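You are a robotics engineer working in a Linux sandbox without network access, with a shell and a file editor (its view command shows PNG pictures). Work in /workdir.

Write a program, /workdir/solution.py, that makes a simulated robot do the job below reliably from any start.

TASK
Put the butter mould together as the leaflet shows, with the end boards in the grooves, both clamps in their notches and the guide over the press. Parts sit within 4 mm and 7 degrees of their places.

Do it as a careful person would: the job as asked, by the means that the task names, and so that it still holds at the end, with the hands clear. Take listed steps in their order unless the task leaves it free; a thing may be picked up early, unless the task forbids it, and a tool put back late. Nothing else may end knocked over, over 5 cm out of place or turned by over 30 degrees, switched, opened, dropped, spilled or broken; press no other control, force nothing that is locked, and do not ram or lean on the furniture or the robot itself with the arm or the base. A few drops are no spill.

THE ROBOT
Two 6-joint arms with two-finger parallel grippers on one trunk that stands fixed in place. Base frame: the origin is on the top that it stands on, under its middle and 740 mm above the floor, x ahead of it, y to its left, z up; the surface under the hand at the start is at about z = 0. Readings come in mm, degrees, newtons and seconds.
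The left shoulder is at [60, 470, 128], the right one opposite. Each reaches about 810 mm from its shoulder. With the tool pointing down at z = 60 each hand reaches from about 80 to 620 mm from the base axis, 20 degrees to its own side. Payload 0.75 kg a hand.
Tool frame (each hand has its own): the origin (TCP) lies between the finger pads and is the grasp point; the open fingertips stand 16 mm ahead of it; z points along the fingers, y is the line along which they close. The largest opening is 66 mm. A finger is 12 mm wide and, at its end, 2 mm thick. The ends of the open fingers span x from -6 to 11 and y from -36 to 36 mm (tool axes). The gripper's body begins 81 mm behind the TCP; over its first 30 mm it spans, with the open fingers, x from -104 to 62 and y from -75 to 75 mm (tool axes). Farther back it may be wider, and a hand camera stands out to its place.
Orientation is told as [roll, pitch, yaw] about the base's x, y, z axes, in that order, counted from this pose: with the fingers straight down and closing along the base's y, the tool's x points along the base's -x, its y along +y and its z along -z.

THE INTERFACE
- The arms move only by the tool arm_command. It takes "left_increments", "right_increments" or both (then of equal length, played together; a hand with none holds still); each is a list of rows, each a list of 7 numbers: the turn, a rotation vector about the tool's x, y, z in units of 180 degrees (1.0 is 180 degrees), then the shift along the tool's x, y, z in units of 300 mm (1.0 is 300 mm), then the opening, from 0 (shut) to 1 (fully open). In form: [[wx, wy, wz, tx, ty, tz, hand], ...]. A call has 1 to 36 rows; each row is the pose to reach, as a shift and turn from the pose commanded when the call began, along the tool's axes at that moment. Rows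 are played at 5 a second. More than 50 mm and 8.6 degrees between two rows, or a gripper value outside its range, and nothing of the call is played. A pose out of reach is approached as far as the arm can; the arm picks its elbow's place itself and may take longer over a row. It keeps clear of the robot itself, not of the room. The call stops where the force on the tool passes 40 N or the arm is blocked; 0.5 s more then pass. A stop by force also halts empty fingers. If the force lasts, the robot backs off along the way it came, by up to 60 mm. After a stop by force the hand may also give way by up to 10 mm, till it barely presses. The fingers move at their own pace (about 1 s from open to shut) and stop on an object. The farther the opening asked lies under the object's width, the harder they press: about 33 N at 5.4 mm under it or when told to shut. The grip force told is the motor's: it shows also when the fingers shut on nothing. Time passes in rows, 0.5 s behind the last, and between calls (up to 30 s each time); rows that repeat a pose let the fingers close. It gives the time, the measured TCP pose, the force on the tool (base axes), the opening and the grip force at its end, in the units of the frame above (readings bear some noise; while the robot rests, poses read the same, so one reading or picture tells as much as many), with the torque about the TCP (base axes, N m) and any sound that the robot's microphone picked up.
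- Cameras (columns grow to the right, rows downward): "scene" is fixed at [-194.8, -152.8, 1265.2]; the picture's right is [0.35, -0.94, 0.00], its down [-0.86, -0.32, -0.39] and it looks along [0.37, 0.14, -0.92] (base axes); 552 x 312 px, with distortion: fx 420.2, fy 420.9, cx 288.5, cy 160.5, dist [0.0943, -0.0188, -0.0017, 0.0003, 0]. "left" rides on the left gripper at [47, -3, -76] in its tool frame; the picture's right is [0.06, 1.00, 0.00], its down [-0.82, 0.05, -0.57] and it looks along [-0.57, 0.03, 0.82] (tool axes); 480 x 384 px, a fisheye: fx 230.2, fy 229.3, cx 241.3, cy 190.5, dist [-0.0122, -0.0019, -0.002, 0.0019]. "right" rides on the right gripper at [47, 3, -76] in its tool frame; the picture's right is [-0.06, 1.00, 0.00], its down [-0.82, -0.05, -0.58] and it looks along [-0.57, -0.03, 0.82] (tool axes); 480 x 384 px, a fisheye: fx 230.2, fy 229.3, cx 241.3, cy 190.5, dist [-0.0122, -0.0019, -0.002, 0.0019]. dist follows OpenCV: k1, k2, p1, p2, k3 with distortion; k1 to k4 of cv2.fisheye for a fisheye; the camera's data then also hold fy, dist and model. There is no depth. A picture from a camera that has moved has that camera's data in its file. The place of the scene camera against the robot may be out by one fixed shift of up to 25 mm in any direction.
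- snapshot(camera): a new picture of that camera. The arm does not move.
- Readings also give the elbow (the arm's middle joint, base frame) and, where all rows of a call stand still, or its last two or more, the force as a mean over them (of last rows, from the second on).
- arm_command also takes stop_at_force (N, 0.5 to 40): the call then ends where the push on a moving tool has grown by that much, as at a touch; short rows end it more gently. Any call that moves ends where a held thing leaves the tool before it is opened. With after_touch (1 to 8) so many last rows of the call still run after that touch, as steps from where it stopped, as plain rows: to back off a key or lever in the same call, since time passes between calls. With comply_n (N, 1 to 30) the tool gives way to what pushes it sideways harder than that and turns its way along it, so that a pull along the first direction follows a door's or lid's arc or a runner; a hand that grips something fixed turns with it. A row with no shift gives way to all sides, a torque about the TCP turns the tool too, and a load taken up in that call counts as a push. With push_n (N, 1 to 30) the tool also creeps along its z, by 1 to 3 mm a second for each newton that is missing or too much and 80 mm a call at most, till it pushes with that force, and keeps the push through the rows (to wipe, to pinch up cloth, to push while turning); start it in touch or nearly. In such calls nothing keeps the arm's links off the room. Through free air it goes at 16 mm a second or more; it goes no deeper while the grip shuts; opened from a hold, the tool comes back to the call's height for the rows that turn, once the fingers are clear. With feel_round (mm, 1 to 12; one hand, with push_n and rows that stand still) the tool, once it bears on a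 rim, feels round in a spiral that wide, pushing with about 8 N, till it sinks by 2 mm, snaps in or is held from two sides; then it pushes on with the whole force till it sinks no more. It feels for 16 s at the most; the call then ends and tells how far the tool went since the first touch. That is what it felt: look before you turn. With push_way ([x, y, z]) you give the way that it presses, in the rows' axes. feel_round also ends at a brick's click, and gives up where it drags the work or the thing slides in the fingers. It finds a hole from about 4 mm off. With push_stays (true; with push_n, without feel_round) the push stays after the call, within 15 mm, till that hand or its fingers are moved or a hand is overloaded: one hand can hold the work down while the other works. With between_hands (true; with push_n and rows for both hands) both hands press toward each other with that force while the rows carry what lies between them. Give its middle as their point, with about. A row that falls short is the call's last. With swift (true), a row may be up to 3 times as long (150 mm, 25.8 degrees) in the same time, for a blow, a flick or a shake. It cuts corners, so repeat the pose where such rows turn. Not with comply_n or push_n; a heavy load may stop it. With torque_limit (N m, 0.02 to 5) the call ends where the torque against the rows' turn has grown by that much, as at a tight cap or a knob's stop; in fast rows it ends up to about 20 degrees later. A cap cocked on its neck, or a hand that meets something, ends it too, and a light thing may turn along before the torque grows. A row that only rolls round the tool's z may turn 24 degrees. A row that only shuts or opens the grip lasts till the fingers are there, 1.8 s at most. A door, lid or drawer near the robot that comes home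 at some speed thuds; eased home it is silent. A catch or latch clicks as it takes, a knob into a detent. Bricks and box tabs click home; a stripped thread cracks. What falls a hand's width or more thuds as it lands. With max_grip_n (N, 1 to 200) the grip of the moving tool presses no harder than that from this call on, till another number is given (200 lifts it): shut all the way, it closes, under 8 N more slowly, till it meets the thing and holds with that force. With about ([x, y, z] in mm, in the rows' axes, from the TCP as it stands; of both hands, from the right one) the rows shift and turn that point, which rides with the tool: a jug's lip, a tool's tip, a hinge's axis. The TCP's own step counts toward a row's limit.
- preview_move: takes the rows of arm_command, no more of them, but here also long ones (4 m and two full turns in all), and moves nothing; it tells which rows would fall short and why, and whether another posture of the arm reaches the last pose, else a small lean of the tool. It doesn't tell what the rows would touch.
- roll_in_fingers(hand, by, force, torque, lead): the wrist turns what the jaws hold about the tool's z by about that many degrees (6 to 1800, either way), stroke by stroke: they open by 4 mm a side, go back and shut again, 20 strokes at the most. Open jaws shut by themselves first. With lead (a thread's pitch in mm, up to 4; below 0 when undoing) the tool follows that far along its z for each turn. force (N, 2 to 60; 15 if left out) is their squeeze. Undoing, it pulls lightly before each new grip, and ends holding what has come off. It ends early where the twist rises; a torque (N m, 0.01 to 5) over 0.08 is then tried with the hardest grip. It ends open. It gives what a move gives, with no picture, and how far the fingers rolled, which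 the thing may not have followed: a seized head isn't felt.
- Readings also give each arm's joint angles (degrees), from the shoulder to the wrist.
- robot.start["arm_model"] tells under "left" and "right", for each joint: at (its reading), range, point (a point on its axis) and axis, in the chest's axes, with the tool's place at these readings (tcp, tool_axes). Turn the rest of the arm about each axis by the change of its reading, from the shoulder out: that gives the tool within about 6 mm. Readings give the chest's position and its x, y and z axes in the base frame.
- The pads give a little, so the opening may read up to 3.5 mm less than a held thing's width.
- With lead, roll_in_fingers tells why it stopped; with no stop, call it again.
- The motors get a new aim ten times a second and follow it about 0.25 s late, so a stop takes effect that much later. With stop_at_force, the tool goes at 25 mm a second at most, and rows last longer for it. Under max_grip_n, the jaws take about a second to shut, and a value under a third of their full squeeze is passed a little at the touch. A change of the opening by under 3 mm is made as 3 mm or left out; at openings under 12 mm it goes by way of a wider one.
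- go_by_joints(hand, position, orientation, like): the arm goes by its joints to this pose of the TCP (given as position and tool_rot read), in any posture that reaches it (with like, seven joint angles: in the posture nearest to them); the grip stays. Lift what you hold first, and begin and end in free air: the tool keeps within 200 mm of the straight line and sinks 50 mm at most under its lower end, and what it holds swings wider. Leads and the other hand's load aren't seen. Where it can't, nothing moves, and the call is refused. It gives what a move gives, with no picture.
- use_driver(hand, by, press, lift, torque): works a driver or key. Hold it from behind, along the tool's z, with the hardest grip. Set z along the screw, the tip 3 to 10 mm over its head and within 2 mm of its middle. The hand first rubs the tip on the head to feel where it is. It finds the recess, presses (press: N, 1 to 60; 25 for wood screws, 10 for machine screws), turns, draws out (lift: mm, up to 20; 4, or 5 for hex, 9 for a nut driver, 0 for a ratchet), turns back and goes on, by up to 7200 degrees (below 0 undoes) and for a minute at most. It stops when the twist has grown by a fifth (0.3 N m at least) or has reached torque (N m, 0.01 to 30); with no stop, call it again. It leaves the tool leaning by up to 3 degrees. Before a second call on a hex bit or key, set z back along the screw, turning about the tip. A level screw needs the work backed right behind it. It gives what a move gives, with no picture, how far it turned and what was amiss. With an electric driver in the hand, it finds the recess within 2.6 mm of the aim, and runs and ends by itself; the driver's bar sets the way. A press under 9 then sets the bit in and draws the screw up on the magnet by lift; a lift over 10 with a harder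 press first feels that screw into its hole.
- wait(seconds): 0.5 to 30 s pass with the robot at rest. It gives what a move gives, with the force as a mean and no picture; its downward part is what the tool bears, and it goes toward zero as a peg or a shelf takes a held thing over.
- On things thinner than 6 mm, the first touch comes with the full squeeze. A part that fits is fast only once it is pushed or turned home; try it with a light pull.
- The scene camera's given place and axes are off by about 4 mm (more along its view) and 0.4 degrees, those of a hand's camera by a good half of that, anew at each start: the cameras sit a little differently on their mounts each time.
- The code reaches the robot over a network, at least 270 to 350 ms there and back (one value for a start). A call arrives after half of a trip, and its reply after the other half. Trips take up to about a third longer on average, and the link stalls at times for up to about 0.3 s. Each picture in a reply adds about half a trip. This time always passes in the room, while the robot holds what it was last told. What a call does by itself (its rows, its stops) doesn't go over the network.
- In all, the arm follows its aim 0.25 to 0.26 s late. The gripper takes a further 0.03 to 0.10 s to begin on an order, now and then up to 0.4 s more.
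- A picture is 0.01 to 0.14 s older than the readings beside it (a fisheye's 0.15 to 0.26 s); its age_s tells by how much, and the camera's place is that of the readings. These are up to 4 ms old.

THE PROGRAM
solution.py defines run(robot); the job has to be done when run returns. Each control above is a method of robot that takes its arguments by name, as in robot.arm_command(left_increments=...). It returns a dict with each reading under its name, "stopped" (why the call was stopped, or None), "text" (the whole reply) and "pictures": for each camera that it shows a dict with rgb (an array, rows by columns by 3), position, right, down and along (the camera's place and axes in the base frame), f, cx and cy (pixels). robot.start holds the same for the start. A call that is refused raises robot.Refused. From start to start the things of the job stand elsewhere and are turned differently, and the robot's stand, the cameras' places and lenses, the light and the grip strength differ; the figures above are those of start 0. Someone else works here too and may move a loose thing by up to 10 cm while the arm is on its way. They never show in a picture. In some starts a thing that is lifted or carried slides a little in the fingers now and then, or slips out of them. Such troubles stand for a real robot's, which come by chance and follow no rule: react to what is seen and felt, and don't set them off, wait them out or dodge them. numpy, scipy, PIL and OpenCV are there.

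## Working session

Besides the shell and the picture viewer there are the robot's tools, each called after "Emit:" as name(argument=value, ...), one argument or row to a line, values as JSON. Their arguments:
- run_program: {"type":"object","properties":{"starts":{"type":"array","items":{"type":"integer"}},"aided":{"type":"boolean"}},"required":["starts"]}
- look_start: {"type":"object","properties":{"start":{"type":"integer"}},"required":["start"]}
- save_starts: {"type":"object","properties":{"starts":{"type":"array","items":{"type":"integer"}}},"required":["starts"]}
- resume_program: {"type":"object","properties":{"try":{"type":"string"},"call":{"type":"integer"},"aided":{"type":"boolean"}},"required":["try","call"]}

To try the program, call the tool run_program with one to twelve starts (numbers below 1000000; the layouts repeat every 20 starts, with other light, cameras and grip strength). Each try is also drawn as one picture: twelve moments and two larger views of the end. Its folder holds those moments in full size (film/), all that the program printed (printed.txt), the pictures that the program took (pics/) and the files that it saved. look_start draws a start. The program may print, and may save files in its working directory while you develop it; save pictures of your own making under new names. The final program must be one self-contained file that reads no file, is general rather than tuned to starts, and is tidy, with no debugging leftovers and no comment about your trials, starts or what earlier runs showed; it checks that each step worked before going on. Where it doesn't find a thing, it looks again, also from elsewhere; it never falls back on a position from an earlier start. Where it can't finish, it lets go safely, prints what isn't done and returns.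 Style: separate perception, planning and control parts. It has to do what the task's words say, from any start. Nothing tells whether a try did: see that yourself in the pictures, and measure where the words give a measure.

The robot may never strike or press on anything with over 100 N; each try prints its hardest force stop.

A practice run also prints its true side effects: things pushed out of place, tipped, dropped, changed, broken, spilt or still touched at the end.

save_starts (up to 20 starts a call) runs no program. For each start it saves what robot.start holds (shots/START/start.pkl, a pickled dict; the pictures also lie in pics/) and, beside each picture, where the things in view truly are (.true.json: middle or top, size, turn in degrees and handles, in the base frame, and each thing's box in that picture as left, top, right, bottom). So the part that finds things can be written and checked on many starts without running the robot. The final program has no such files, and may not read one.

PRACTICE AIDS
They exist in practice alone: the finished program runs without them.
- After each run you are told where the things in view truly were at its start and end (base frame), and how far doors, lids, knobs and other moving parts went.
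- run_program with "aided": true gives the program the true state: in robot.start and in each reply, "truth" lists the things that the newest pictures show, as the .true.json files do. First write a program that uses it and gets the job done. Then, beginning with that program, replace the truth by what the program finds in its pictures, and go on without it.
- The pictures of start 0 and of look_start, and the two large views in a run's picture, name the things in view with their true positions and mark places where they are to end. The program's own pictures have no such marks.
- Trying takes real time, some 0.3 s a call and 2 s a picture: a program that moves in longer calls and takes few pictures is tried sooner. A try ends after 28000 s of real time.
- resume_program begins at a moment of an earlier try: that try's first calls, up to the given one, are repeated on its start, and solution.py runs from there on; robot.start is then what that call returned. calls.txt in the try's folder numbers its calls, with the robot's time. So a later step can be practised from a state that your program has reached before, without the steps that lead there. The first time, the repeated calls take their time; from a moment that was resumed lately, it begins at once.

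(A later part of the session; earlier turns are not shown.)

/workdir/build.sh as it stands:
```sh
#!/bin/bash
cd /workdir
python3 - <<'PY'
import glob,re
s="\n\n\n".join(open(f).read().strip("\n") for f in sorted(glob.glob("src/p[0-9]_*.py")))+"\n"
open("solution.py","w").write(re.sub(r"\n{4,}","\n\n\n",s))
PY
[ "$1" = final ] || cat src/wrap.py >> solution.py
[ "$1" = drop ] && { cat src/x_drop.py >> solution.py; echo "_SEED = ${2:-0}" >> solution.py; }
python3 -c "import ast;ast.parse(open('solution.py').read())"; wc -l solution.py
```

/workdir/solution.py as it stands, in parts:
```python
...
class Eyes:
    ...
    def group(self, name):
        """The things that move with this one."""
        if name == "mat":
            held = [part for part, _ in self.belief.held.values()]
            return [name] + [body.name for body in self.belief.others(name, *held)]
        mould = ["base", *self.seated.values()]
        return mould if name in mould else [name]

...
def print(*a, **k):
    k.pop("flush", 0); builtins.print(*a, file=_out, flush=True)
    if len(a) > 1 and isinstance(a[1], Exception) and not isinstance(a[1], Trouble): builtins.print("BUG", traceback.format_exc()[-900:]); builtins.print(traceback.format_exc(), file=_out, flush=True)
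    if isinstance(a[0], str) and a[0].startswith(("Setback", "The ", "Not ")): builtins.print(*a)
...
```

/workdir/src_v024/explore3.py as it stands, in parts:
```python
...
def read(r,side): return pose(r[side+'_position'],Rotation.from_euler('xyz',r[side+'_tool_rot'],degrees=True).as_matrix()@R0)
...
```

```bash
cd /workdir && cat src/p8_hands.py
```

```text
# ======================================================================================
# Control: handling the things, with a look at every step
# ======================================================================================

class Hands:
    """Both arms, guided by their cameras."""

    def __init__(self, robot):
        mounts = {}
        for side in SIDES:
            camera = Camera(side, robot.start["pictures"][side])
            mounts[side] = HandMount(side, find_lens(camera, inverse(read_pose(robot.start, side)) @ camera.told))
        self.belief = Belief({"scene": FixedMount(), **mounts})
        self.eyes = Eyes(robot, self.belief)
        self.arms = {side: Arm(robot, side, mounts[side]) for side in SIDES}
        self.camera = None                         # the picture that a hand has just taken
        self.gripped = {}                          # for each hand: its opening when it last shut on a thing

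    def held_by(self, arm):
        return self.belief.held.get(arm.side, [None])[0]

    def carried(self, arm):
        """The pose of what an arm holds, in its tool's frame."""
        return arm.mount.lens @ self.belief.held[arm.side][1]

    # ---- getting about

    def go(self, arm, goal):
        """Take an arm to a tool pose, with the other arm out of the way."""
        for other in self.arms.values():
            if other is not arm:
                self.park(other)
        self.cross(arm, goal)

    def cross(self, arm, goal):
        """Take an arm to a tool pose, passing over everything."""
        name, below = self.held_by(arm), FINGERTIP + 4
        if name:
            points = apply(self.carried(arm), self.belief[name].shape.corners)
            below = max(-(points @ tool[2, :3]).min() for tool in (arm.tool, goal))
        others = self.belief.others(*map(self.held_by, self.arms.values()))
        tops = [apply(body.frame, body.shape.corners)[:, 2].max() for body in others]
        near = np.linalg.norm((goal - arm.tool)[:2, 3]) < 20 and distance(arm.tool, goal)[1] < 12
        arm.travel(goal, 0.0 if near else min(max(tops + [115.0]), 215.0) + below + 22, 30.0 if name else 42.0)

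    def park(self, arm):
        goal = pose(shoulder(arm.side) + (260, 20 * SIDES[arm.side], 110)) @ DOWN
        if distance(arm.tool, goal)[0] > 60:
            self.cross(arm, goal)

    # ---- looking

    def look(self, arm, wanted=None):
        """Take a picture with a hand; tells for each thing in view whether it is where it is believed."""
        self.camera = self.eyes.hand_picture(arm.side, arm.told, arm.width)
        return self.eyes.track(self.camera, wanted)

    def inspect(self, spot, range_, wanted=None, arms=None):
        """Look at a spot with an empty hand; None if no hand gets there."""
        view = viewpoint([arm for arm in arms or self.arms.values() if not self.held_by(arm)], spot, range_)
        if view is None:
            return None
        arm, tool = view
        arm.opening = FULL_OPENING
        self.go(arm, tool)
        return self.look(arm, wanted)

    def overview(self):
        """A picture of the scene camera, with the arms out of its way."""
        for arm in self.arms.values():
            self.park(arm)
        self.camera = None
        return self.eyes.scene_picture({side: arm.joints for side, arm in self.arms.items()})

    def views_of_table(self, last=None):
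        """Pictures to search for a thing, each with a point to search round: its last place first, then all round."""
        if last is not None and self.camera is not None:
            yield self.camera, last
        scene = self.overview()
        yield scene, None
        mat = self.belief["mat"].frame if "mat" in self.belief.bodies else shift(*MAT_AREA.mean(0))
        spots = [apply(mat, (x, y, 0)) for y in (-270, 270, 0) for x in (90, -90)]
        spots.sort(key=lambda spot: scene.sample(scene.project(spot)[None, None], scene.usable)[0, 0])
        for spot in ([] if last is None else [last]) + spots:
            if self.inspect(spot, 290.0) is not None:
                yield self.camera, None

    def confirm(self, name):
        """Look from near by at a thing that has been sighted; tells whether it is there."""
        middle = self.belief[name].middle
        verdict = self.inspect(middle, 200.0, name)
        if verdict is None:
            return True
        if not self.eyes.make_sure(self.camera, name, verdict, sure=0.97):
            self.eyes.mistaken.append((name, middle))
            return False
        self.eyes.firm.add(name)
        return True

    def find_again(self, name):
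        """Search for a thing till it is seen from near by."""
        belief, eyes = self.belief, self.eyes
        last = belief[name].middle if name in belief.bodies else eyes.stood.get(name)
        for camera, around in self.views_of_table(last):
            if eyes.find(camera, name, around) and self.confirm(name):
                return
        for along in (0.0, 90.0, -90.0) if name != "base" and "base" in belief.bodies else ():
            if self.inspect(apply(belief["base"].frame, (along, 0, 40)), 230.0) is not None:
                if eyes.find_on_mould(self.camera, name) and (eyes.lies_in_seat(name) or self.confirm(name)):
                    return
        if len(eyes.group(name)) == 1 and name in belief.bodies:
            eyes.lose(name)
        raise Trouble(f"the {name} can't be found")

    # ---- taking

    def approach(self, name, planner):
        """Bring a hand over a thing and see it there. Returns the plan, which is made anew if the thing has moved."""
        for _ in range(5):
            plan, believed = planner(), self.belief[name].frame
            if plan is None:
                raise Trouble(f"there is no way to take the {name}")
            arm = plan.lifting.arm
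            arm.opening = FULL_OPENING
            self.go(arm, self.hover(name, plan.lifting))
            verdict = self.look(arm, name)
            if not self.eyes.make_sure(self.camera, name, verdict):
                self.find_again(self.eyes.group(name)[0])
            elif max(distance(believed, self.belief[name].frame)) < (12.0 if lean(believed) < 15 else 5.0):
                return plan
        raise Trouble(f"the {name} can't be seen well enough")

    def above(self, name, grasp, gap=None):
        """The tool's pose for a grasp, or with the fingertips a gap over the thing."""
        body = self.belief[name]
        tool = body.frame @ grasp.hold
        if gap is None:
            return tool
        rise = apply(body.frame, body.shape.corners)[:, 2].max() + gap - apply(tool, (0, 0, FINGERTIP))[2]
        return grasp.arm.raised(pose(rise * aslant(tool) * (1, 1, 0)) @ tool, rise)

    def hover(self, name, grasp):
        """The tool's pose for a look at a thing before it is taken, with the open fingers clear of its neighbours."""
        tools = [self.above(name, grasp, gap) for gap in range(34, 115, 10)]
        clear = (tool for tool in tools if hand_clearance(self.belief, tool, FULL_OPENING, name, bulk=0.4) > 12.0)
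        return next(clear, tools[-1])

    def take(self, name, grasp):
        """From over a thing: come down round it and shut the fingers on it."""
        arm, believed = grasp.arm, self.belief[name].frame
        arm.set_opening(grasp.opening)
        arm.move(self.above(name, grasp, 12.0))
        if not self.eyes.sees(name, self.look(arm, name)) or max(distance(believed, self.belief[name].frame)) > 12.0:
            raise Trouble(f"the {name} is no longer under the hand")
        way = (self.above(name, grasp) - arm.tool)[:3, 3]
        if grasp.opening - grasp.width < 4.0:
            self.roll_on(arm, self.above(name, grasp))
        else:
            if np.linalg.norm(way - way[2] * aslant(arm.tool)) > 2.0:
                arm.move(self.above(name, grasp, 8.0))
            self.reach(arm, self.above(name, grasp))
        self.grip(name, grasp)

    def reach(self, arm, goal):
        """Move the open fingers exactly to a pose round a thing."""
        for _ in range(4):
            arm.move(goal, 6.0)
            miss = np.abs((inverse(goal) @ arm.tool)[:3, 3])
            if (miss < (2.5, 1.2, 1.5)).all() and distance(goal, arm.tool)[1] < 0.8:
                return
            if arm.load > Arm.BLOCKED:
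                break
        if miss.max() > 5.0:
            raise Trouble(f"the {arm.side} hand's fingers don't get round the part")

    def roll_on(self, arm, goal):
        """Get the fingers round a thing that only just fits: one goes down and draws it, then the other follows."""
        tip = shift(0, FULL_OPENING / 2, FINGERTIP)

        def rolled(outward, back, degrees):
            return goal @ shift(0, outward, -back) @ tip @ turn("x", degrees) @ inverse(tip)

        arm.move(rolled(4.0, 14.0, 11.0))
        self.reach(arm, rolled(4.0, 0.0, 11.0))
        for outward, degrees in ((-2.0, 11.0), (-3.5, 4.0), (-4.0, -1.0)):
            arm.move(rolled(outward, 0.0, degrees), 3.0, touching=True)
            if arm.tool[2, 3] > rolled(outward, 0.0, degrees)[2, 3] + 3.0 and arm.load > 4.5:
                raise Trouble(f"the {arm.side} hand's second finger doesn't get round the part")

    def grip(self, name, grasp):
        """Shut the fingers on the thing between them."""
        arm, tool = grasp.arm, grasp.arm.tool
        self.eyes.unseat(name)
        arm.set_opening(0.0)
        if not max(grasp.width - 5.0, 2.0) < arm.width < grasp.width + 2.5 or arm.width > FULL_OPENING - 0.5:
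            raise Trouble(f"the fingers have shut to {arm.width:.0f} mm, not on the {name}")
        self.eyes.grab(arm.side, name, tool, grasp.hold)
        self.gripped[arm.side] = arm.width

    def lift(self, name, plan):
        """Take a thing, see it hang in the fingers, and hand it over if the plan says so."""
        arm = plan.lifting.arm
        self.take(name, plan.lifting)
        arm.move(arm.raised(arm.tool, LIFT), 6.0)
        self.check_hold(arm)
        if plan.offer is not None:
            self.hand_over(name, plan.lifting, plan.offer, plan.putting)

    def still_holds(self, arm):
        return arm.width > max(self.gripped[arm.side] - 5.0, 0.4 * self.gripped[arm.side])

    def check_hold(self, arm, wanted=None):
        """Look how a thing hangs in the fingers, and where a wanted thing is."""
        if not self.still_holds(arm):
            raise Trouble(f"the {self.held_by(arm)} has slipped out")
        return self.look(arm, wanted)

    # ---- letting go

    def let_go(self, arm, room=11.0):
        """Open the fingers by so much and draw them up off whatever is between them."""
        arm.relax()
        if self.held_by(arm):
            self.eyes.release(arm.side, arm.tool)
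        arm.set_opening(min(max(arm.width + room, arm.opening), FULL_OPENING))
        arm.move(arm.raised(arm.tool, 48.0), 7.0)
        arm.opening = FULL_OPENING

    def put_down(self, arm, keep_clear=()):
        """Set what an arm holds down on a free place of the mat."""
        name = self.held_by(arm)
        self.belief[name].frame = arm.tool @ self.carried(arm)
        frame = free_place(self.belief, arm, name, inverse(self.carried(arm)), keep_clear)
        if frame is None:
            raise Trouble(f"there is no free place for the {name}")
        self.go(arm, arm.raised(frame @ inverse(self.carried(arm)), LIFT + 10))
        for height in (HOVER, 7.0):
            self.check_hold(arm)
            arm.move(shift(z=height) @ frame @ inverse(self.carried(arm)), 4.0)
        arm.move(shift(z=-3.0) @ frame @ inverse(self.carried(arm)), 2.0, touching=True)
        self.let_go(arm, min(HANDLING[kind_of(name)].release, 3 * arm.width))
        self.look(arm, name)

    def shift_base(self, plan):
        """From over the base: pinch its rim and carry it, just off the mat, to a new place."""
        arm, goal = plan.lifting.arm, plan.goal
        self.take("base", plan.lifting)
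        start, hold = self.belief["base"].frame, inverse(self.carried(arm))
        level = shift(*start[:2, 3], MAT_TOP) @ turn("z", heading(start))
        for frame in [level, level, *between(level, goal, int(np.dot(distance(level, goal), (1.0, 1.5)) / 40) + 1)]:
            tool = shift(z=14.0) @ frame @ hold
            arm.move(tool, 5.0, touching=frame is not level)
            if distance(arm.tool, tool)[0] > 18.0:
                break
        frame = arm.tool @ inverse(hold)
        level = shift(*frame[:2, 3], MAT_TOP) @ turn("z", heading(frame))
        arm.move(shift(z=-3.0) @ level @ hold, 3.0, touching=True)
        self.let_go(arm, 9.0)
        self.belief.put("base", level, spread((3.0, 3.0, 0.7), (0.5, 0.5, 3.0)))

    def slide(self, name, plan):
        """From over a lying board: set the fingertips down behind it, push it along, and see where it has got to."""
        arm, start, body = plan.lifting.arm, self.above(name, plan.lifting), self.belief[name]
        way = (apply(plan.goal, body.shape.middle) - body.middle) * (1, 1, 0)
        arm.set_opening(plan.lifting.opening)
        arm.move(shift(z=20.0) @ start)
        self.reach(arm, start)
        for end in between(start, pose(way + 10.0 * unit(way)) @ start, int(np.linalg.norm(way) / 12) + 2):
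            arm.move(end, 4.0)
            if distance(arm.tool, end)[0] > 8.0:
                break
        arm.move(pose(-6.0 * unit(way)) @ arm.tool, 4.0)
        arm.move(arm.raised(arm.tool, 90.0))
        self.belief.put(name, plan.goal, spread(8.0, 10.0))
        self.eyes.firm.discard(name)
        self.look(arm)
        self.find_again(name)

    def straighten(self, name, grasp, upright):
        """Stand a leaning side up in its slot, by shutting the fingers round it."""
        arm, tool = grasp.arm, upright @ grasp.hold
        astride = pose(0.4 * (self.belief[name].middle - apply(upright, SHAPES["side"].middle)) * (1, 1, 0)) @ tool
        arm.opening = FULL_OPENING
        self.go(arm, arm.raised(astride, 55.0))
        arm.move(shift(z=10.0) @ astride, 5.0)
        arm.move(shift(z=10.0) @ tool, 2.0)
        arm.set_opening(grasp.width + 3.0)
        self.let_go(arm, HANDLING["side"].release)
        self.belief.attach(name, upright, "base", spread(0.8, (3.0, 0.3, 0.4), upright))

    def hand_over(self, name, giving, offer, taking):
        """Offer a held thing in a frame and take it with the other hand."""
        giver, taker = giving.arm, taking.arm
        self.go(giver, offer @ inverse(self.carried(giver)))
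        self.check_hold(giver)
        taker.opening = taking.opening
        self.cross(taker, self.belief[name].frame @ taking.hold @ shift(z=-70.0))
        self.look(taker)
        taker.move(self.belief[name].frame @ taking.hold @ shift(z=-30.0))
        self.check_hold(giver)
        self.look(taker)
        self.reach(taker, self.above(name, taking))
        self.grip(name, taking)
        del self.belief.held[giver.side]
        giver.set_opening(min(giving.opening, giving.width + 20.0))
        giver.move(giver.tool @ shift(z=-60.0))
        giver.opening = FULL_OPENING
        self.park(giver)
        self.belief.loosen([name], spread(2.0, 2.0))
        self.check_hold(taker)


class Insertion:
    """Lowers a held part into its seat, gate by gate; heights count from the seat.

    It is never pressed: where it comes to bear on something it is lifted, looked at and tried again.
    """

    TRIES = ((0, 0), (0, 0), (0, 1.1), (0, -1.1), (1.3, 0), (-1.3, 0), (0, 2.0), (0, -2.0))
    LEADS = (4.0, 6.0, 8.0)                        # so far the arm aims below the part at a gate
    BEARING = 6.5                                  # N, read when the part bears on something

    def __init__(self, hands, arm, place):
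        self.hands, self.arm, self.place = hands, arm, place    # place() gives the seat's frame
        self.name = hands.held_by(arm)
        self.handling, shape = HANDLING[kind_of(self.name)], hands.belief[self.name].shape
        self.feet = np.array([(x, y, 0) for x in (shape.low[0], shape.high[0]) for y in (shape.low[1], shape.high[1])])
        self.stance = np.eye(4)                    # how the part is meant to hang, in the seat's frame

    def tool(self, height, stance=None):
        stance = self.stance if stance is None else stance
        return self.place() @ shift(z=height) @ stance @ inverse(self.hands.carried(self.arm))

    def offsets(self):
        """How far the part's lower corners are from where they would be at height zero."""
        frame = inverse(self.place()) @ self.arm.tool @ self.hands.carried(self.arm)
        return apply(frame, self.feet) - apply(self.stance, self.feet)

    def height(self):
        return float(self.offsets()[:, 2].mean())

    def lined_up(self, factor=1.0):
        return (np.abs(self.offsets()[:, :2]).max(0) < factor * np.array(self.handling.play)).all()

    def look(self):
        """Whether the mould shows where it is believed to be."""
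        return self.hands.eyes.shows_mould(self.hands.check_hold(self.arm, "base"))

    def run(self):
        self.arrive()
        for gate in self.handling.gates:
            for miss in self.TRIES:
                passed = self.pass_gate(gate, shift(*miss))
                if passed and (gate > self.handling.gates[-1] or self.descend(self.handling.last)):
                    break
                self.arm.move(shift(z=gate + 12.0 - self.offsets()[:, 2].min()) @ self.arm.tool, 4.0)
                self.hands.eyes.disturb()
            else:
                raise Trouble(f"the {self.name} doesn't go in")

    def arrive(self):
        """Bring the part over its seat and see the mould under it."""
        for _ in range(3):
            self.hands.go(self.arm, self.arm.raised(self.tool(self.handling.gates[0] + HOVER), 8.0))
            if not (self.look() or self.look()):
                self.hands.find_again("base")
            elif np.abs(self.offsets()[:, :2]).max() < 20:
                return
        raise Trouble("the mould can't be seen well enough")

    def pass_gate(self, gate, miss):
        """Aim so far beside a gate and lower the part through it."""
        if self.handling.edge and gate == self.handling.gates[-1]:
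            passed = self.tilt_in(gate, miss)
        else:
            self.stance = miss
            self.line_up(gate)
            passed = self.sink(gate - 5.0)
        self.stance = np.eye(4)
        self.look()
        return passed and self.offsets()[:, 2].max() < gate - 2.0

    def tilt_in(self, gate, miss):
        """Dip one lower edge into the gap, draw it against the gap's wall, and lower the other edge."""
        tilt = self.handling.tilt

        def tilted(end, outward, degrees):
            edge = np.multiply(self.handling.edge, (end, end, 1))
            way = unit(edge * (1, 1, 0))
            return nudged(miss, np.concatenate([outward * way, math.radians(degrees) * np.cross((0, 0, 1), way)]), edge)

        def ease(end):
            return slack(self.arm.mount.joints(self.tool(gate + 10.0, tilted(end, -3.0, tilt))))

        end = max((-1, 1), key=ease)
        self.stance = tilted(end, -3.0, tilt)
        self.line_up(gate)
        if not self.sink(gate - 4.5) and self.height() > gate - 1.5:
            return False
        for outward, degrees in ((3.5, tilt), (2.0, 0.0)):
            self.stance = tilted(end, outward, degrees)
            self.arm.move(self.tool(gate - 6.5), 2.0 + tilt / 5, touching=True)
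            self.sink(gate - 5.0)
        return True

    def line_up(self, gate):
        """Hover exactly over a gate, coming down a little with every correction."""
        if self.height() > gate + 14.0 or not self.lined_up(3.0):
            self.arm.move(self.tool(gate + 11.0), 4.0)
        for _ in range(3):
            self.look()
            if self.height() < gate - 3.0 or (self.height() < gate + 10.0 and self.lined_up(1.3)):
                return
            for _ in range(4):
                height = self.height()
                lowest = min(max(height, gate + 3.0), gate + 4.5)
                self.arm.move(self.tool(np.clip(height - 1.5, lowest, gate + 8.5)), 3.0)
                if self.lined_up():
                    break

    def sink(self, height):
        """Lower the part to a height with little force; False if it comes to bear on something before."""
        for lead in self.LEADS:
            before = np.inf
            while height + 1.0 < self.height() < before - 0.6:
                before = self.height()
                self.arm.move(self.tool(max(before - lead, height + 1.5 - lead)), 2.0, touching=True)
            if self.height() <= height + 1.0 or self.arm.load > self.BEARING:
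                break
        return self.height() <= height + 1.0

    def descend(self, height):
        """Lower the part between what guides it, keeping it in the middle."""
        before = np.inf
        while height + 8.0 < self.height() < before - 2.0:
            before = self.height()
            self.arm.move(self.tool(max(before - 14.0, height + 5.0)), 4.0)
            self.look()
        return self.sink(height + 1.0)
```

```bash
cd /workdir && cat src/p9_job.py src/p0_head.py src/p6_arm.py
```

```text
# ======================================================================================
# Planning: the job, step by step
# ======================================================================================

class Job:
    SETBACKS, REPEATS = 14, 4                      # the program gives up after so many, or so many of one kind

    def __init__(self, robot):
        self.hands = Hands(robot)
        self.belief, self.eyes, self.arms = self.hands.belief, self.hands.eyes, self.hands.arms

    def missing(self):
        return [seat for seat in SEATS if seat not in self.eyes.seated]

    def run(self):
        """Whatever goes wrong, the hands are freed, and the job is taken up again from what can be seen."""
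        setbacks, done = Counter(), False
        while not done and sum(setbacks.values()) < self.SETBACKS and max(setbacks.values(), default=0) < self.REPEATS:
            try:
                self.free_hands()
                self.assemble()
                done = True
            except Exception as trouble:
                print("Setback:", trouble)
                setbacks[str(trouble)] += 1
        self.withdraw()
        if done:
            print("The mould is put together.")
        else:
            print("Not done:", ", ".join(self.missing()) or "the last check of the mould")

    def withdraw(self):
        """End with both hands empty and clear of the things."""
        for _ in range(self.REPEATS):
            try:
                self.free_hands()
                for arm in self.arms.values():
                    self.hands.park(arm)
                return
            except Exception as trouble:
                print("The hands aren't clear yet:", trouble)

    def assemble(self):
        self.survey()
        if self.eyes.seated:
            self.review(self.eyes.seated)
        else:
            self.settle_base()
        while self.missing():
            self.fit_part(kind_of(self.missing()[0]))
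        self.review(SEATS)

    def free_hands(self):
        """After a setback: stand down what is still held, and lift the open fingers clear."""
        for arm in self.arms.values():
            name = self.hands.held_by(arm)
            if name and name != "base":
                arm.set_opening(0.0)
                if self.hands.still_holds(arm):
                    self.hands.put_down(arm)
                else:
                    self.belief[name].frame = arm.tool @ self.hands.carried(arm)
                    self.eyes.lose(name)
            if arm.opening < FULL_OPENING or self.hands.held_by(arm):
                self.hands.let_go(arm)

    def survey(self):
        """Find the mat and every part: with the scene camera, and with the hands' what that doesn't show."""
        camera = self.hands.overview()
        if "mat" in self.belief.bodies:
            self.eyes.take_stock(camera)
        elif not any(self.eyes.find_mat(view) for view, _ in self.hands.views_of_table()):
            raise Trouble("the mat can't be found")
        lost = [name for name in NAMES if name not in self.belief.bodies]
        sighted = [name for name in lost if self.eyes.find(camera, name)]
        doubtful = [name for name in sighted if name in self.eyes.stood or lean(self.belief[name].frame) > 15]
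        for name in lost:
            if name not in sighted or (name in doubtful and not self.hands.confirm(name)):
                self.hands.find_again(name)
        for name in self.loose():
            self.eyes.lies_in_seat(name)

    def settle_base(self):
        """See with both hands that the base stands firmly on the mat and in reach; if not, move it there."""
        belief, hands = self.belief, self.hands
        for side in ("right", "left", None, None, None, None, None):
            arms = [self.arms[side]] if side else None
            seen = hands.inspect(belief["base"].middle + (30, 0, 0), 270.0, "base", arms=arms)
            if seen is not None and not seen.get("base"):
                hands.find_again("base")
            elif side != "right":
                if workable(belief, self.arms, belief["base"].frame, SEATS, (0, -18, 18)):
                    return
                self.move_base()
        raise Trouble("the base can't be brought to a good place")

    def move_base(self):
        """Bring the base to a workable place, or first take a part out of its way."""
        if plan_base_move(self.belief, self.arms):
            self.hands.shift_base(self.hands.approach("base", lambda: plan_base_move(self.belief, self.arms)))
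            return
        clearing = plan_clearing(self.belief, self.arms)
        if clearing is None:
            raise Trouble("there is no room to move the base")
        self.set_aside(*clearing)

    def set_aside(self, name, keep_clear=()):
        """Put a part on a free place of the mat."""
        plan = self.hands.approach(name, lambda: plan_lifting(self.belief, self.arms.values(), name))
        self.hands.lift(name, plan)
        self.hands.put_down(plan.lifting.arm, keep_clear)

    def plan_fitting(self, name):
        """How to bring a part to a free seat of its kind; None if there is no way."""
        belief, arms = self.belief, list(self.arms.values())
        goals = {seat: seat_frame(belief, seat, self.eyes.seated) for seat in self.eyes.free_seats(kind_of(name))}
        planners = [plan_direct] + [plan_handover] * (lean(belief[name].frame) > 15 and not self.lies_askew(name))
        plans = filter(None, [planner(belief, arms, name, goals) for planner in planners])
        return max(plans, key=lambda plan: lean(plan.putting.hold) - 20 * (plan.offer is not None), default=None)

    def choose_part(self, kind):
        """A part of this kind that can be fitted; if need be, things are first laid where there is more room."""
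        names = [name for name in self.loose() if kind_of(name) == kind]
        names.sort(key=lambda name: name not in self.eyes.stood)
        for attempt in range(4):
            for name in names:
                if self.plan_fitting(name):
                    return name
            name = names[attempt % len(names)]
            if name in self.eyes.firm:
                self.make_room(name)
            else:
                self.hands.find_again(name)
        raise Trouble(f"there is no way to take the {names[0]} to its seat")

    def loose(self):
        return [name for name in NAMES if name in self.belief.bodies and name not in ("mat", *self.eyes.group("base"))]

    def lies_askew(self, name):
        """A lying end board only just fits between the fingers, and has to lie flat for that."""
        return kind_of(name) == "end" and 7 < slope(self.belief[name]) < 45

    def make_room(self, name):
        """Push or lay a part where it is easier to take; if the fingers can't get at it, move one of its neighbours."""
        belief, body, arms = self.belief, self.belief[name], list(self.arms.values())
        if body.kind in ("side", "end") and slope(body) < 45:
            if (self.lies_askew(name) or not plan_lifting(belief, arms, name)) and plan_slide(belief, arms, name):
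                return self.hands.slide(name, self.hands.approach(name, lambda: plan_slide(belief, arms, name)))
        gaps = {other: body.shape.gap(apply(inverse(body.frame) @ belief[other].frame, belief[other].shape.skin), 60.0)
                for other in self.loose()}
        for other in sorted(gaps, key=gaps.get):
            if gaps[other] < 45.0 and plan_lifting(belief, arms, other):
                return self.set_aside(other, [shift(*body.middle[:2], MAT_TOP)])
        raise Trouble(f"the fingers can't get at the {name}")

    def fit_part(self, kind):
        """Take a part of this kind and put it into a free seat."""
        hands, seated, name = self.hands, self.eyes.seated, self.choose_part(kind)
        plan = hands.approach(name, lambda: self.plan_fitting(name))
        hands.lift(name, plan)

        def place():
            return seat_frame(self.belief, plan.seat, seated) @ plan.half

        arm = plan.putting.arm
        Insertion(hands, arm, place).run()
        hands.let_go(arm, HANDLING[kind].release)
        self.eyes.seat(name, plan.seat, place())
        arm.move(arm.raised(arm.tool, 15.0))
        self.review([plan.seat] + [other for other in seated if kind == "end" and kind_of(other) == "side"], arm)

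    def views_of_mould(self, arm=None):
        """Pictures that show the mould: from where an arm is, then from over its middle and from beyond its ends."""
        hands = self.hands
        if arm and self.eyes.shows_mould(hands.look(arm, "base")):
            yield hands.camera
        for along in (0.0, 110.0, -110.0):
            verdict = hands.inspect(apply(self.belief["base"].frame, (along, 0, 70)), 175.0, "base")
            if verdict is not None and self.eyes.shows_mould(verdict):
                yield hands.camera
            elif verdict is not None:
                hands.find_again("base")

    def review(self, seats, arm=None):
        """See that the parts sit right in these seats; put right the first one that doesn't."""
        clamped = all(kind_of(seat) != "clamp" for seat in self.missing())      # then the clamps tell how the sides sit
        doubtful = {seat: [] for seat in seats if not (clamped and kind_of(seat) == "side")}
        for camera in self.views_of_mould(arm):
            for seat, sightings in list(doubtful.items()):
                sightings += filter(None, [self.eyes.examine(camera, seat)])
                if sightings:
                    merits, share = sum(merits for merits, _ in sightings), max(share for _, share in sightings)
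                    if share > Eyes.PRESENT and merits[0] > merits[1:].max() + Eyes.SURPRISE:
                        del doubtful[seat]
            if not doubtful:
                return
        for seat in (seat for seat in SEATS if len(doubtful.get(seat, ())) >= 2):
            merits, share = sum(merits for merits, _ in doubtful[seat]), max(share for _, share in doubtful[seat])
            if share < Eyes.PRESENT or merits.max() > merits[0] + Eyes.SURPRISE * (5 if kind_of(seat) == "side" else 2):
                self.put_right(seat, ways_to_sit(kind_of(seat))[merits.argmax()] if share > Eyes.PRESENT else None)
                raise Trouble(f"the part in the seat {seat} didn't sit right")

    def put_right(self, seat, way):
        """Stand up a side that leans; otherwise take off what came after the part, so that it is fitted anew."""
        belief, seated, order = self.belief, self.eyes.seated, list(SEATS)
        name, leans = seated[seat], kind_of(seat) == "side" and way is not None and lean(way) > 12
        if not leans:
            for other in reversed(order[order.index(seat):]):
                if other in seated and kind_of(other) != kind_of(seat):
                    self.set_aside(seated[other])
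            self.eyes.unseat(name)
        if way is None:
            self.eyes.lose(name)
        else:
            belief.attach(name, belief["base"].frame @ SEATS[seat] @ way, "base", spread(1.0, 1.5))
        if leans:
            upright = seat_frame(belief, seat, seated)
            self.hands.straighten(name, plan_straightening(self.arms.values(), upright), upright)


def run(robot):
    Job(robot).run()
"""Assemble the butter mould: sides, end boards, clamps, press and guide, in the leaflet's order.

The program has four parts: geometry (frames, the arms, the shapes of the things), perception
(fitting those shapes to pictures), control (moving the soft arms exactly) and planning (the job).
Lengths are in mm, angles in degrees unless a name says otherwise, poses are 4 x 4 matrices.
"""
import itertools
import math
from collections import Counter
from dataclasses import dataclass

import cv2
import numpy as np
from scipy.linalg import block_diag
from scipy.optimize import linprog
from scipy.spatial import ConvexHull
from scipy.spatial.transform import Rotation

# ======================================================================================
# Control: moving a soft arm
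# ======================================================================================

class Trouble(Exception):
    """A step didn't work out; what is said tells why."""


def read_pose(reply, side):
    rotation = Rotation.from_euler("xyz", reply[side + "_tool_rot"], degrees=True).as_matrix()
    return pose(reply[side + "_position"], rotation) @ DOWN


class Arm:
    """Moves one arm to true poses.

    A joint stops short of its command by its friction, so the command leads in the way the joint is
    going. What is still missing after a move through free air is added to the next commands.
    """

    FRICTION = np.array([0.18, 0.75, 0.2, 0.1, 0.15, 0.18])
    SMALLEST = np.array([0.07, 0.3, 0.12, 0.12, 0.12, 0.12])
    BLOCKED = 14.0                                 # N upward; friction alone reads less

    def __init__(self, robot, side, mount):
        self.robot, self.side, self.mount = robot, side, mount
        self.opening, self.lead, self.sag = FULL_OPENING, np.zeros(6), np.zeros(6)
        self._read(robot.start)
        self.command = tool_pose(side, self.joints)

    @property
    def tool(self):
        return self.mount.tool(self.joints)

    def _read(self, reply):
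        self.told, self.width = read_pose(reply, self.side), reply[self.side + "_grip_width"]
        self.joints, self.load = joint_angles(self.side, self.told), reply[self.side + "_wrist_force"][2]

    def _play(self, poses):
        """Command the poses, one a row. If the robot ends the call early, its command is where it stands."""
        for first in range(0, len(poses), 36):
            steps = [inverse(self.command) @ each for each in poses[first:first + 36]]
            rows = [[*Rotation.from_matrix(step[:3, :3]).as_rotvec() / np.pi, *step[:3, 3] / 300,
                     self.opening / FULL_OPENING] for step in steps]
            try:
                reply = self.robot.arm_command(**{self.side + "_increments": np.array(rows).tolist()})
            except self.robot.Refused as refusal:
                raise Trouble(f"the {self.side} arm refused to move: {refusal}") from refusal
            self._read(reply)
            self.command = poses[first:first + 36][-1]
            if reply["stopped"] or "out of reach" in reply["text"]:
                self.command, self.lead = tool_pose(self.side, self.joints - self.sag), np.zeros(6)
                raise Trouble(f"the {self.side} arm was stopped: {reply['stopped'] or 'out of reach'}")

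    def follow(self, path, touching=False):
        """Pass through joint positions, a row for each."""
        poses, previous = [], self.joints
        moving = np.abs(np.array(path) - self.joints).max(0) > self.SMALLEST
        for joints in path:
            change = np.where(moving, joints - previous, 0.0)
            self.lead = np.clip(self.lead + change / 0.08, -1.0, 1.0)
            last = poses[-1] if poses else self.command
            goal = tool_pose(self.side, joints + self.lead * self.FRICTION - self.sag)
            mm, degrees = distance(last, goal)
            poses += between(last, goal, int(max(mm / 48, degrees / 8.3)) + 1)
            previous = joints
        far = np.abs(path[-1] - self.joints).max() > 3.0
        self._play(poses + 2 * poses[-1:])
        if (not touching and self.load < self.BLOCKED) or self.tool[2, 3] < self.mount.tool(path[-1])[2, 3] - 1.0:
            self.sag = np.clip(self.sag + (0.8 if far else 0.5) * (self.joints - path[-1]), -3.0, 3.0)

    def line(self, start, goal, step):
        """Joint positions along a straight way between two tool poses."""
        mm, degrees = distance(start, goal)
        return [self.mount.joints(each) for each in between(start, goal, int(max(mm / step, 5 * degrees / step)) + 1)]

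    def move(self, goal, step=8.0, touching=False):
        """Go straight to a tool pose, at so many mm a row."""
        path = self.line(self.tool, goal, step)
        if min(map(slack, path)) < min(-4.0, slack(self.joints) - 0.5):
            raise Trouble(f"the {self.side} arm can't reach there")
        self.follow(path, touching)

    def raised(self, tool, height):
        """The tool pose that much higher, drawn in toward the shoulder as far as the arm needs."""
        inward = unit((shoulder(self.side) - tool[:3, 3]) * (1, 1, 0))
        for way in range(0, 200, 4):
            higher = pose(way * inward + (0, 0, height)) @ tool
            joints = self.mount.joints(higher)
            if joints[2] > 26 and joints[4] < 121:
                break
        return higher

    def travel(self, goal, cruise, step=40.0):
        """Go to a tool pose by way of a height: up, across by the joints, and down."""
        ends = []
        for tool in (self.tool, goal):
            rise = max(cruise - tool[2, 3], 0.0)
            ends.append([self.mount.joints(self.raised(tool, rise * k / 6) if k and rise else tool) for k in range(7)])
        corners = np.array([self.joints] + ends[0][1:] + ends[1][::-1])
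        speeds = np.array([9.0, 9.0, 9.0, 6.0, 6.0, 5.2])
        length = np.concatenate([[0.0], np.cumsum(np.linalg.norm(np.diff(corners, axis=0) * speeds, axis=1) + 1e-6)])
        count = int(length[-1] / step) + 3
        pace = np.minimum(np.minimum(np.arange(count) + 1.0, count - np.arange(count)), 3.0)
        way = np.cumsum(pace) / pace.sum() * length[-1]
        self.follow(list(np.array([np.interp(way, length, column) for column in corners.T]).T))

    def relax(self):
        """Stop pressing on whatever the tool touches."""
        self.lead = np.zeros(6)
        goal = tool_pose(self.side, self.joints - self.sag)
        self._play(between(self.command, goal, int(distance(self.command, goal)[0] / 10) + 1))

    def set_opening(self, opening):
        """Open or shut the fingers, and wait till they are there."""
        rows = 2 + int(abs(opening - self.width) / 13)
        self.opening = opening
        self._play([self.command] * rows)
```

```bash
cd /workdir && export OMP_NUM_THREADS=1 && ./build.sh final && awk 'length>120{print FILENAME": "FNR}' solution.py; grep -n "print(\|open(\|import \|truth\|TODO\|debug\|trial\|imwrite\|pickle\|sleep" solution.py; python3 -m pyflakes solution.py 2>&1 | head; python3 - <<'E'
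import ast,re
s=open('/workdir/solution.py').read()
t=ast.parse(s)
names=[n.name for n in ast.walk(t) if isinstance(n,(ast.FunctionDef,ast.ClassDef))]
for n in sorted(set(names)):
    if len(re.findall(r'\b'+n+r'\b',s))<2: print('unused',n)
for m in re.finditer(r'^\s*([A-Z_]{3,}(?:, [A-Z_]{3,})*) =',s,re.M):
    for n in m.group(1).split(', '):
        if len(re.findall(r'\b'+n+r'\b',s))<2: print('unused const',n)
E
cp -r src src_v025; md5sum solution.py
```

```text
2721 solution.py
7:import itertools
8:import math
9:from collections import Counter
10:from dataclasses import dataclass
12:import cv2
13:import numpy as np
14:from scipy.linalg import block_diag
15:from scipy.optimize import linprog
16:from scipy.spatial import ConvexHull
17:from scipy.spatial.transform import Rotation
2523:                print("Setback:", trouble)
2527:            print("The mould is put together.")
2529:            print("Not done:", ", ".join(self.missing()) or "the last check of the mould")
2540:                print("The hands aren't clear yet:", trouble)
python3.13: No module named pyflakes
unused __getitem__
128dbeac9b01681feb7a79415dd22625  solution.py
```

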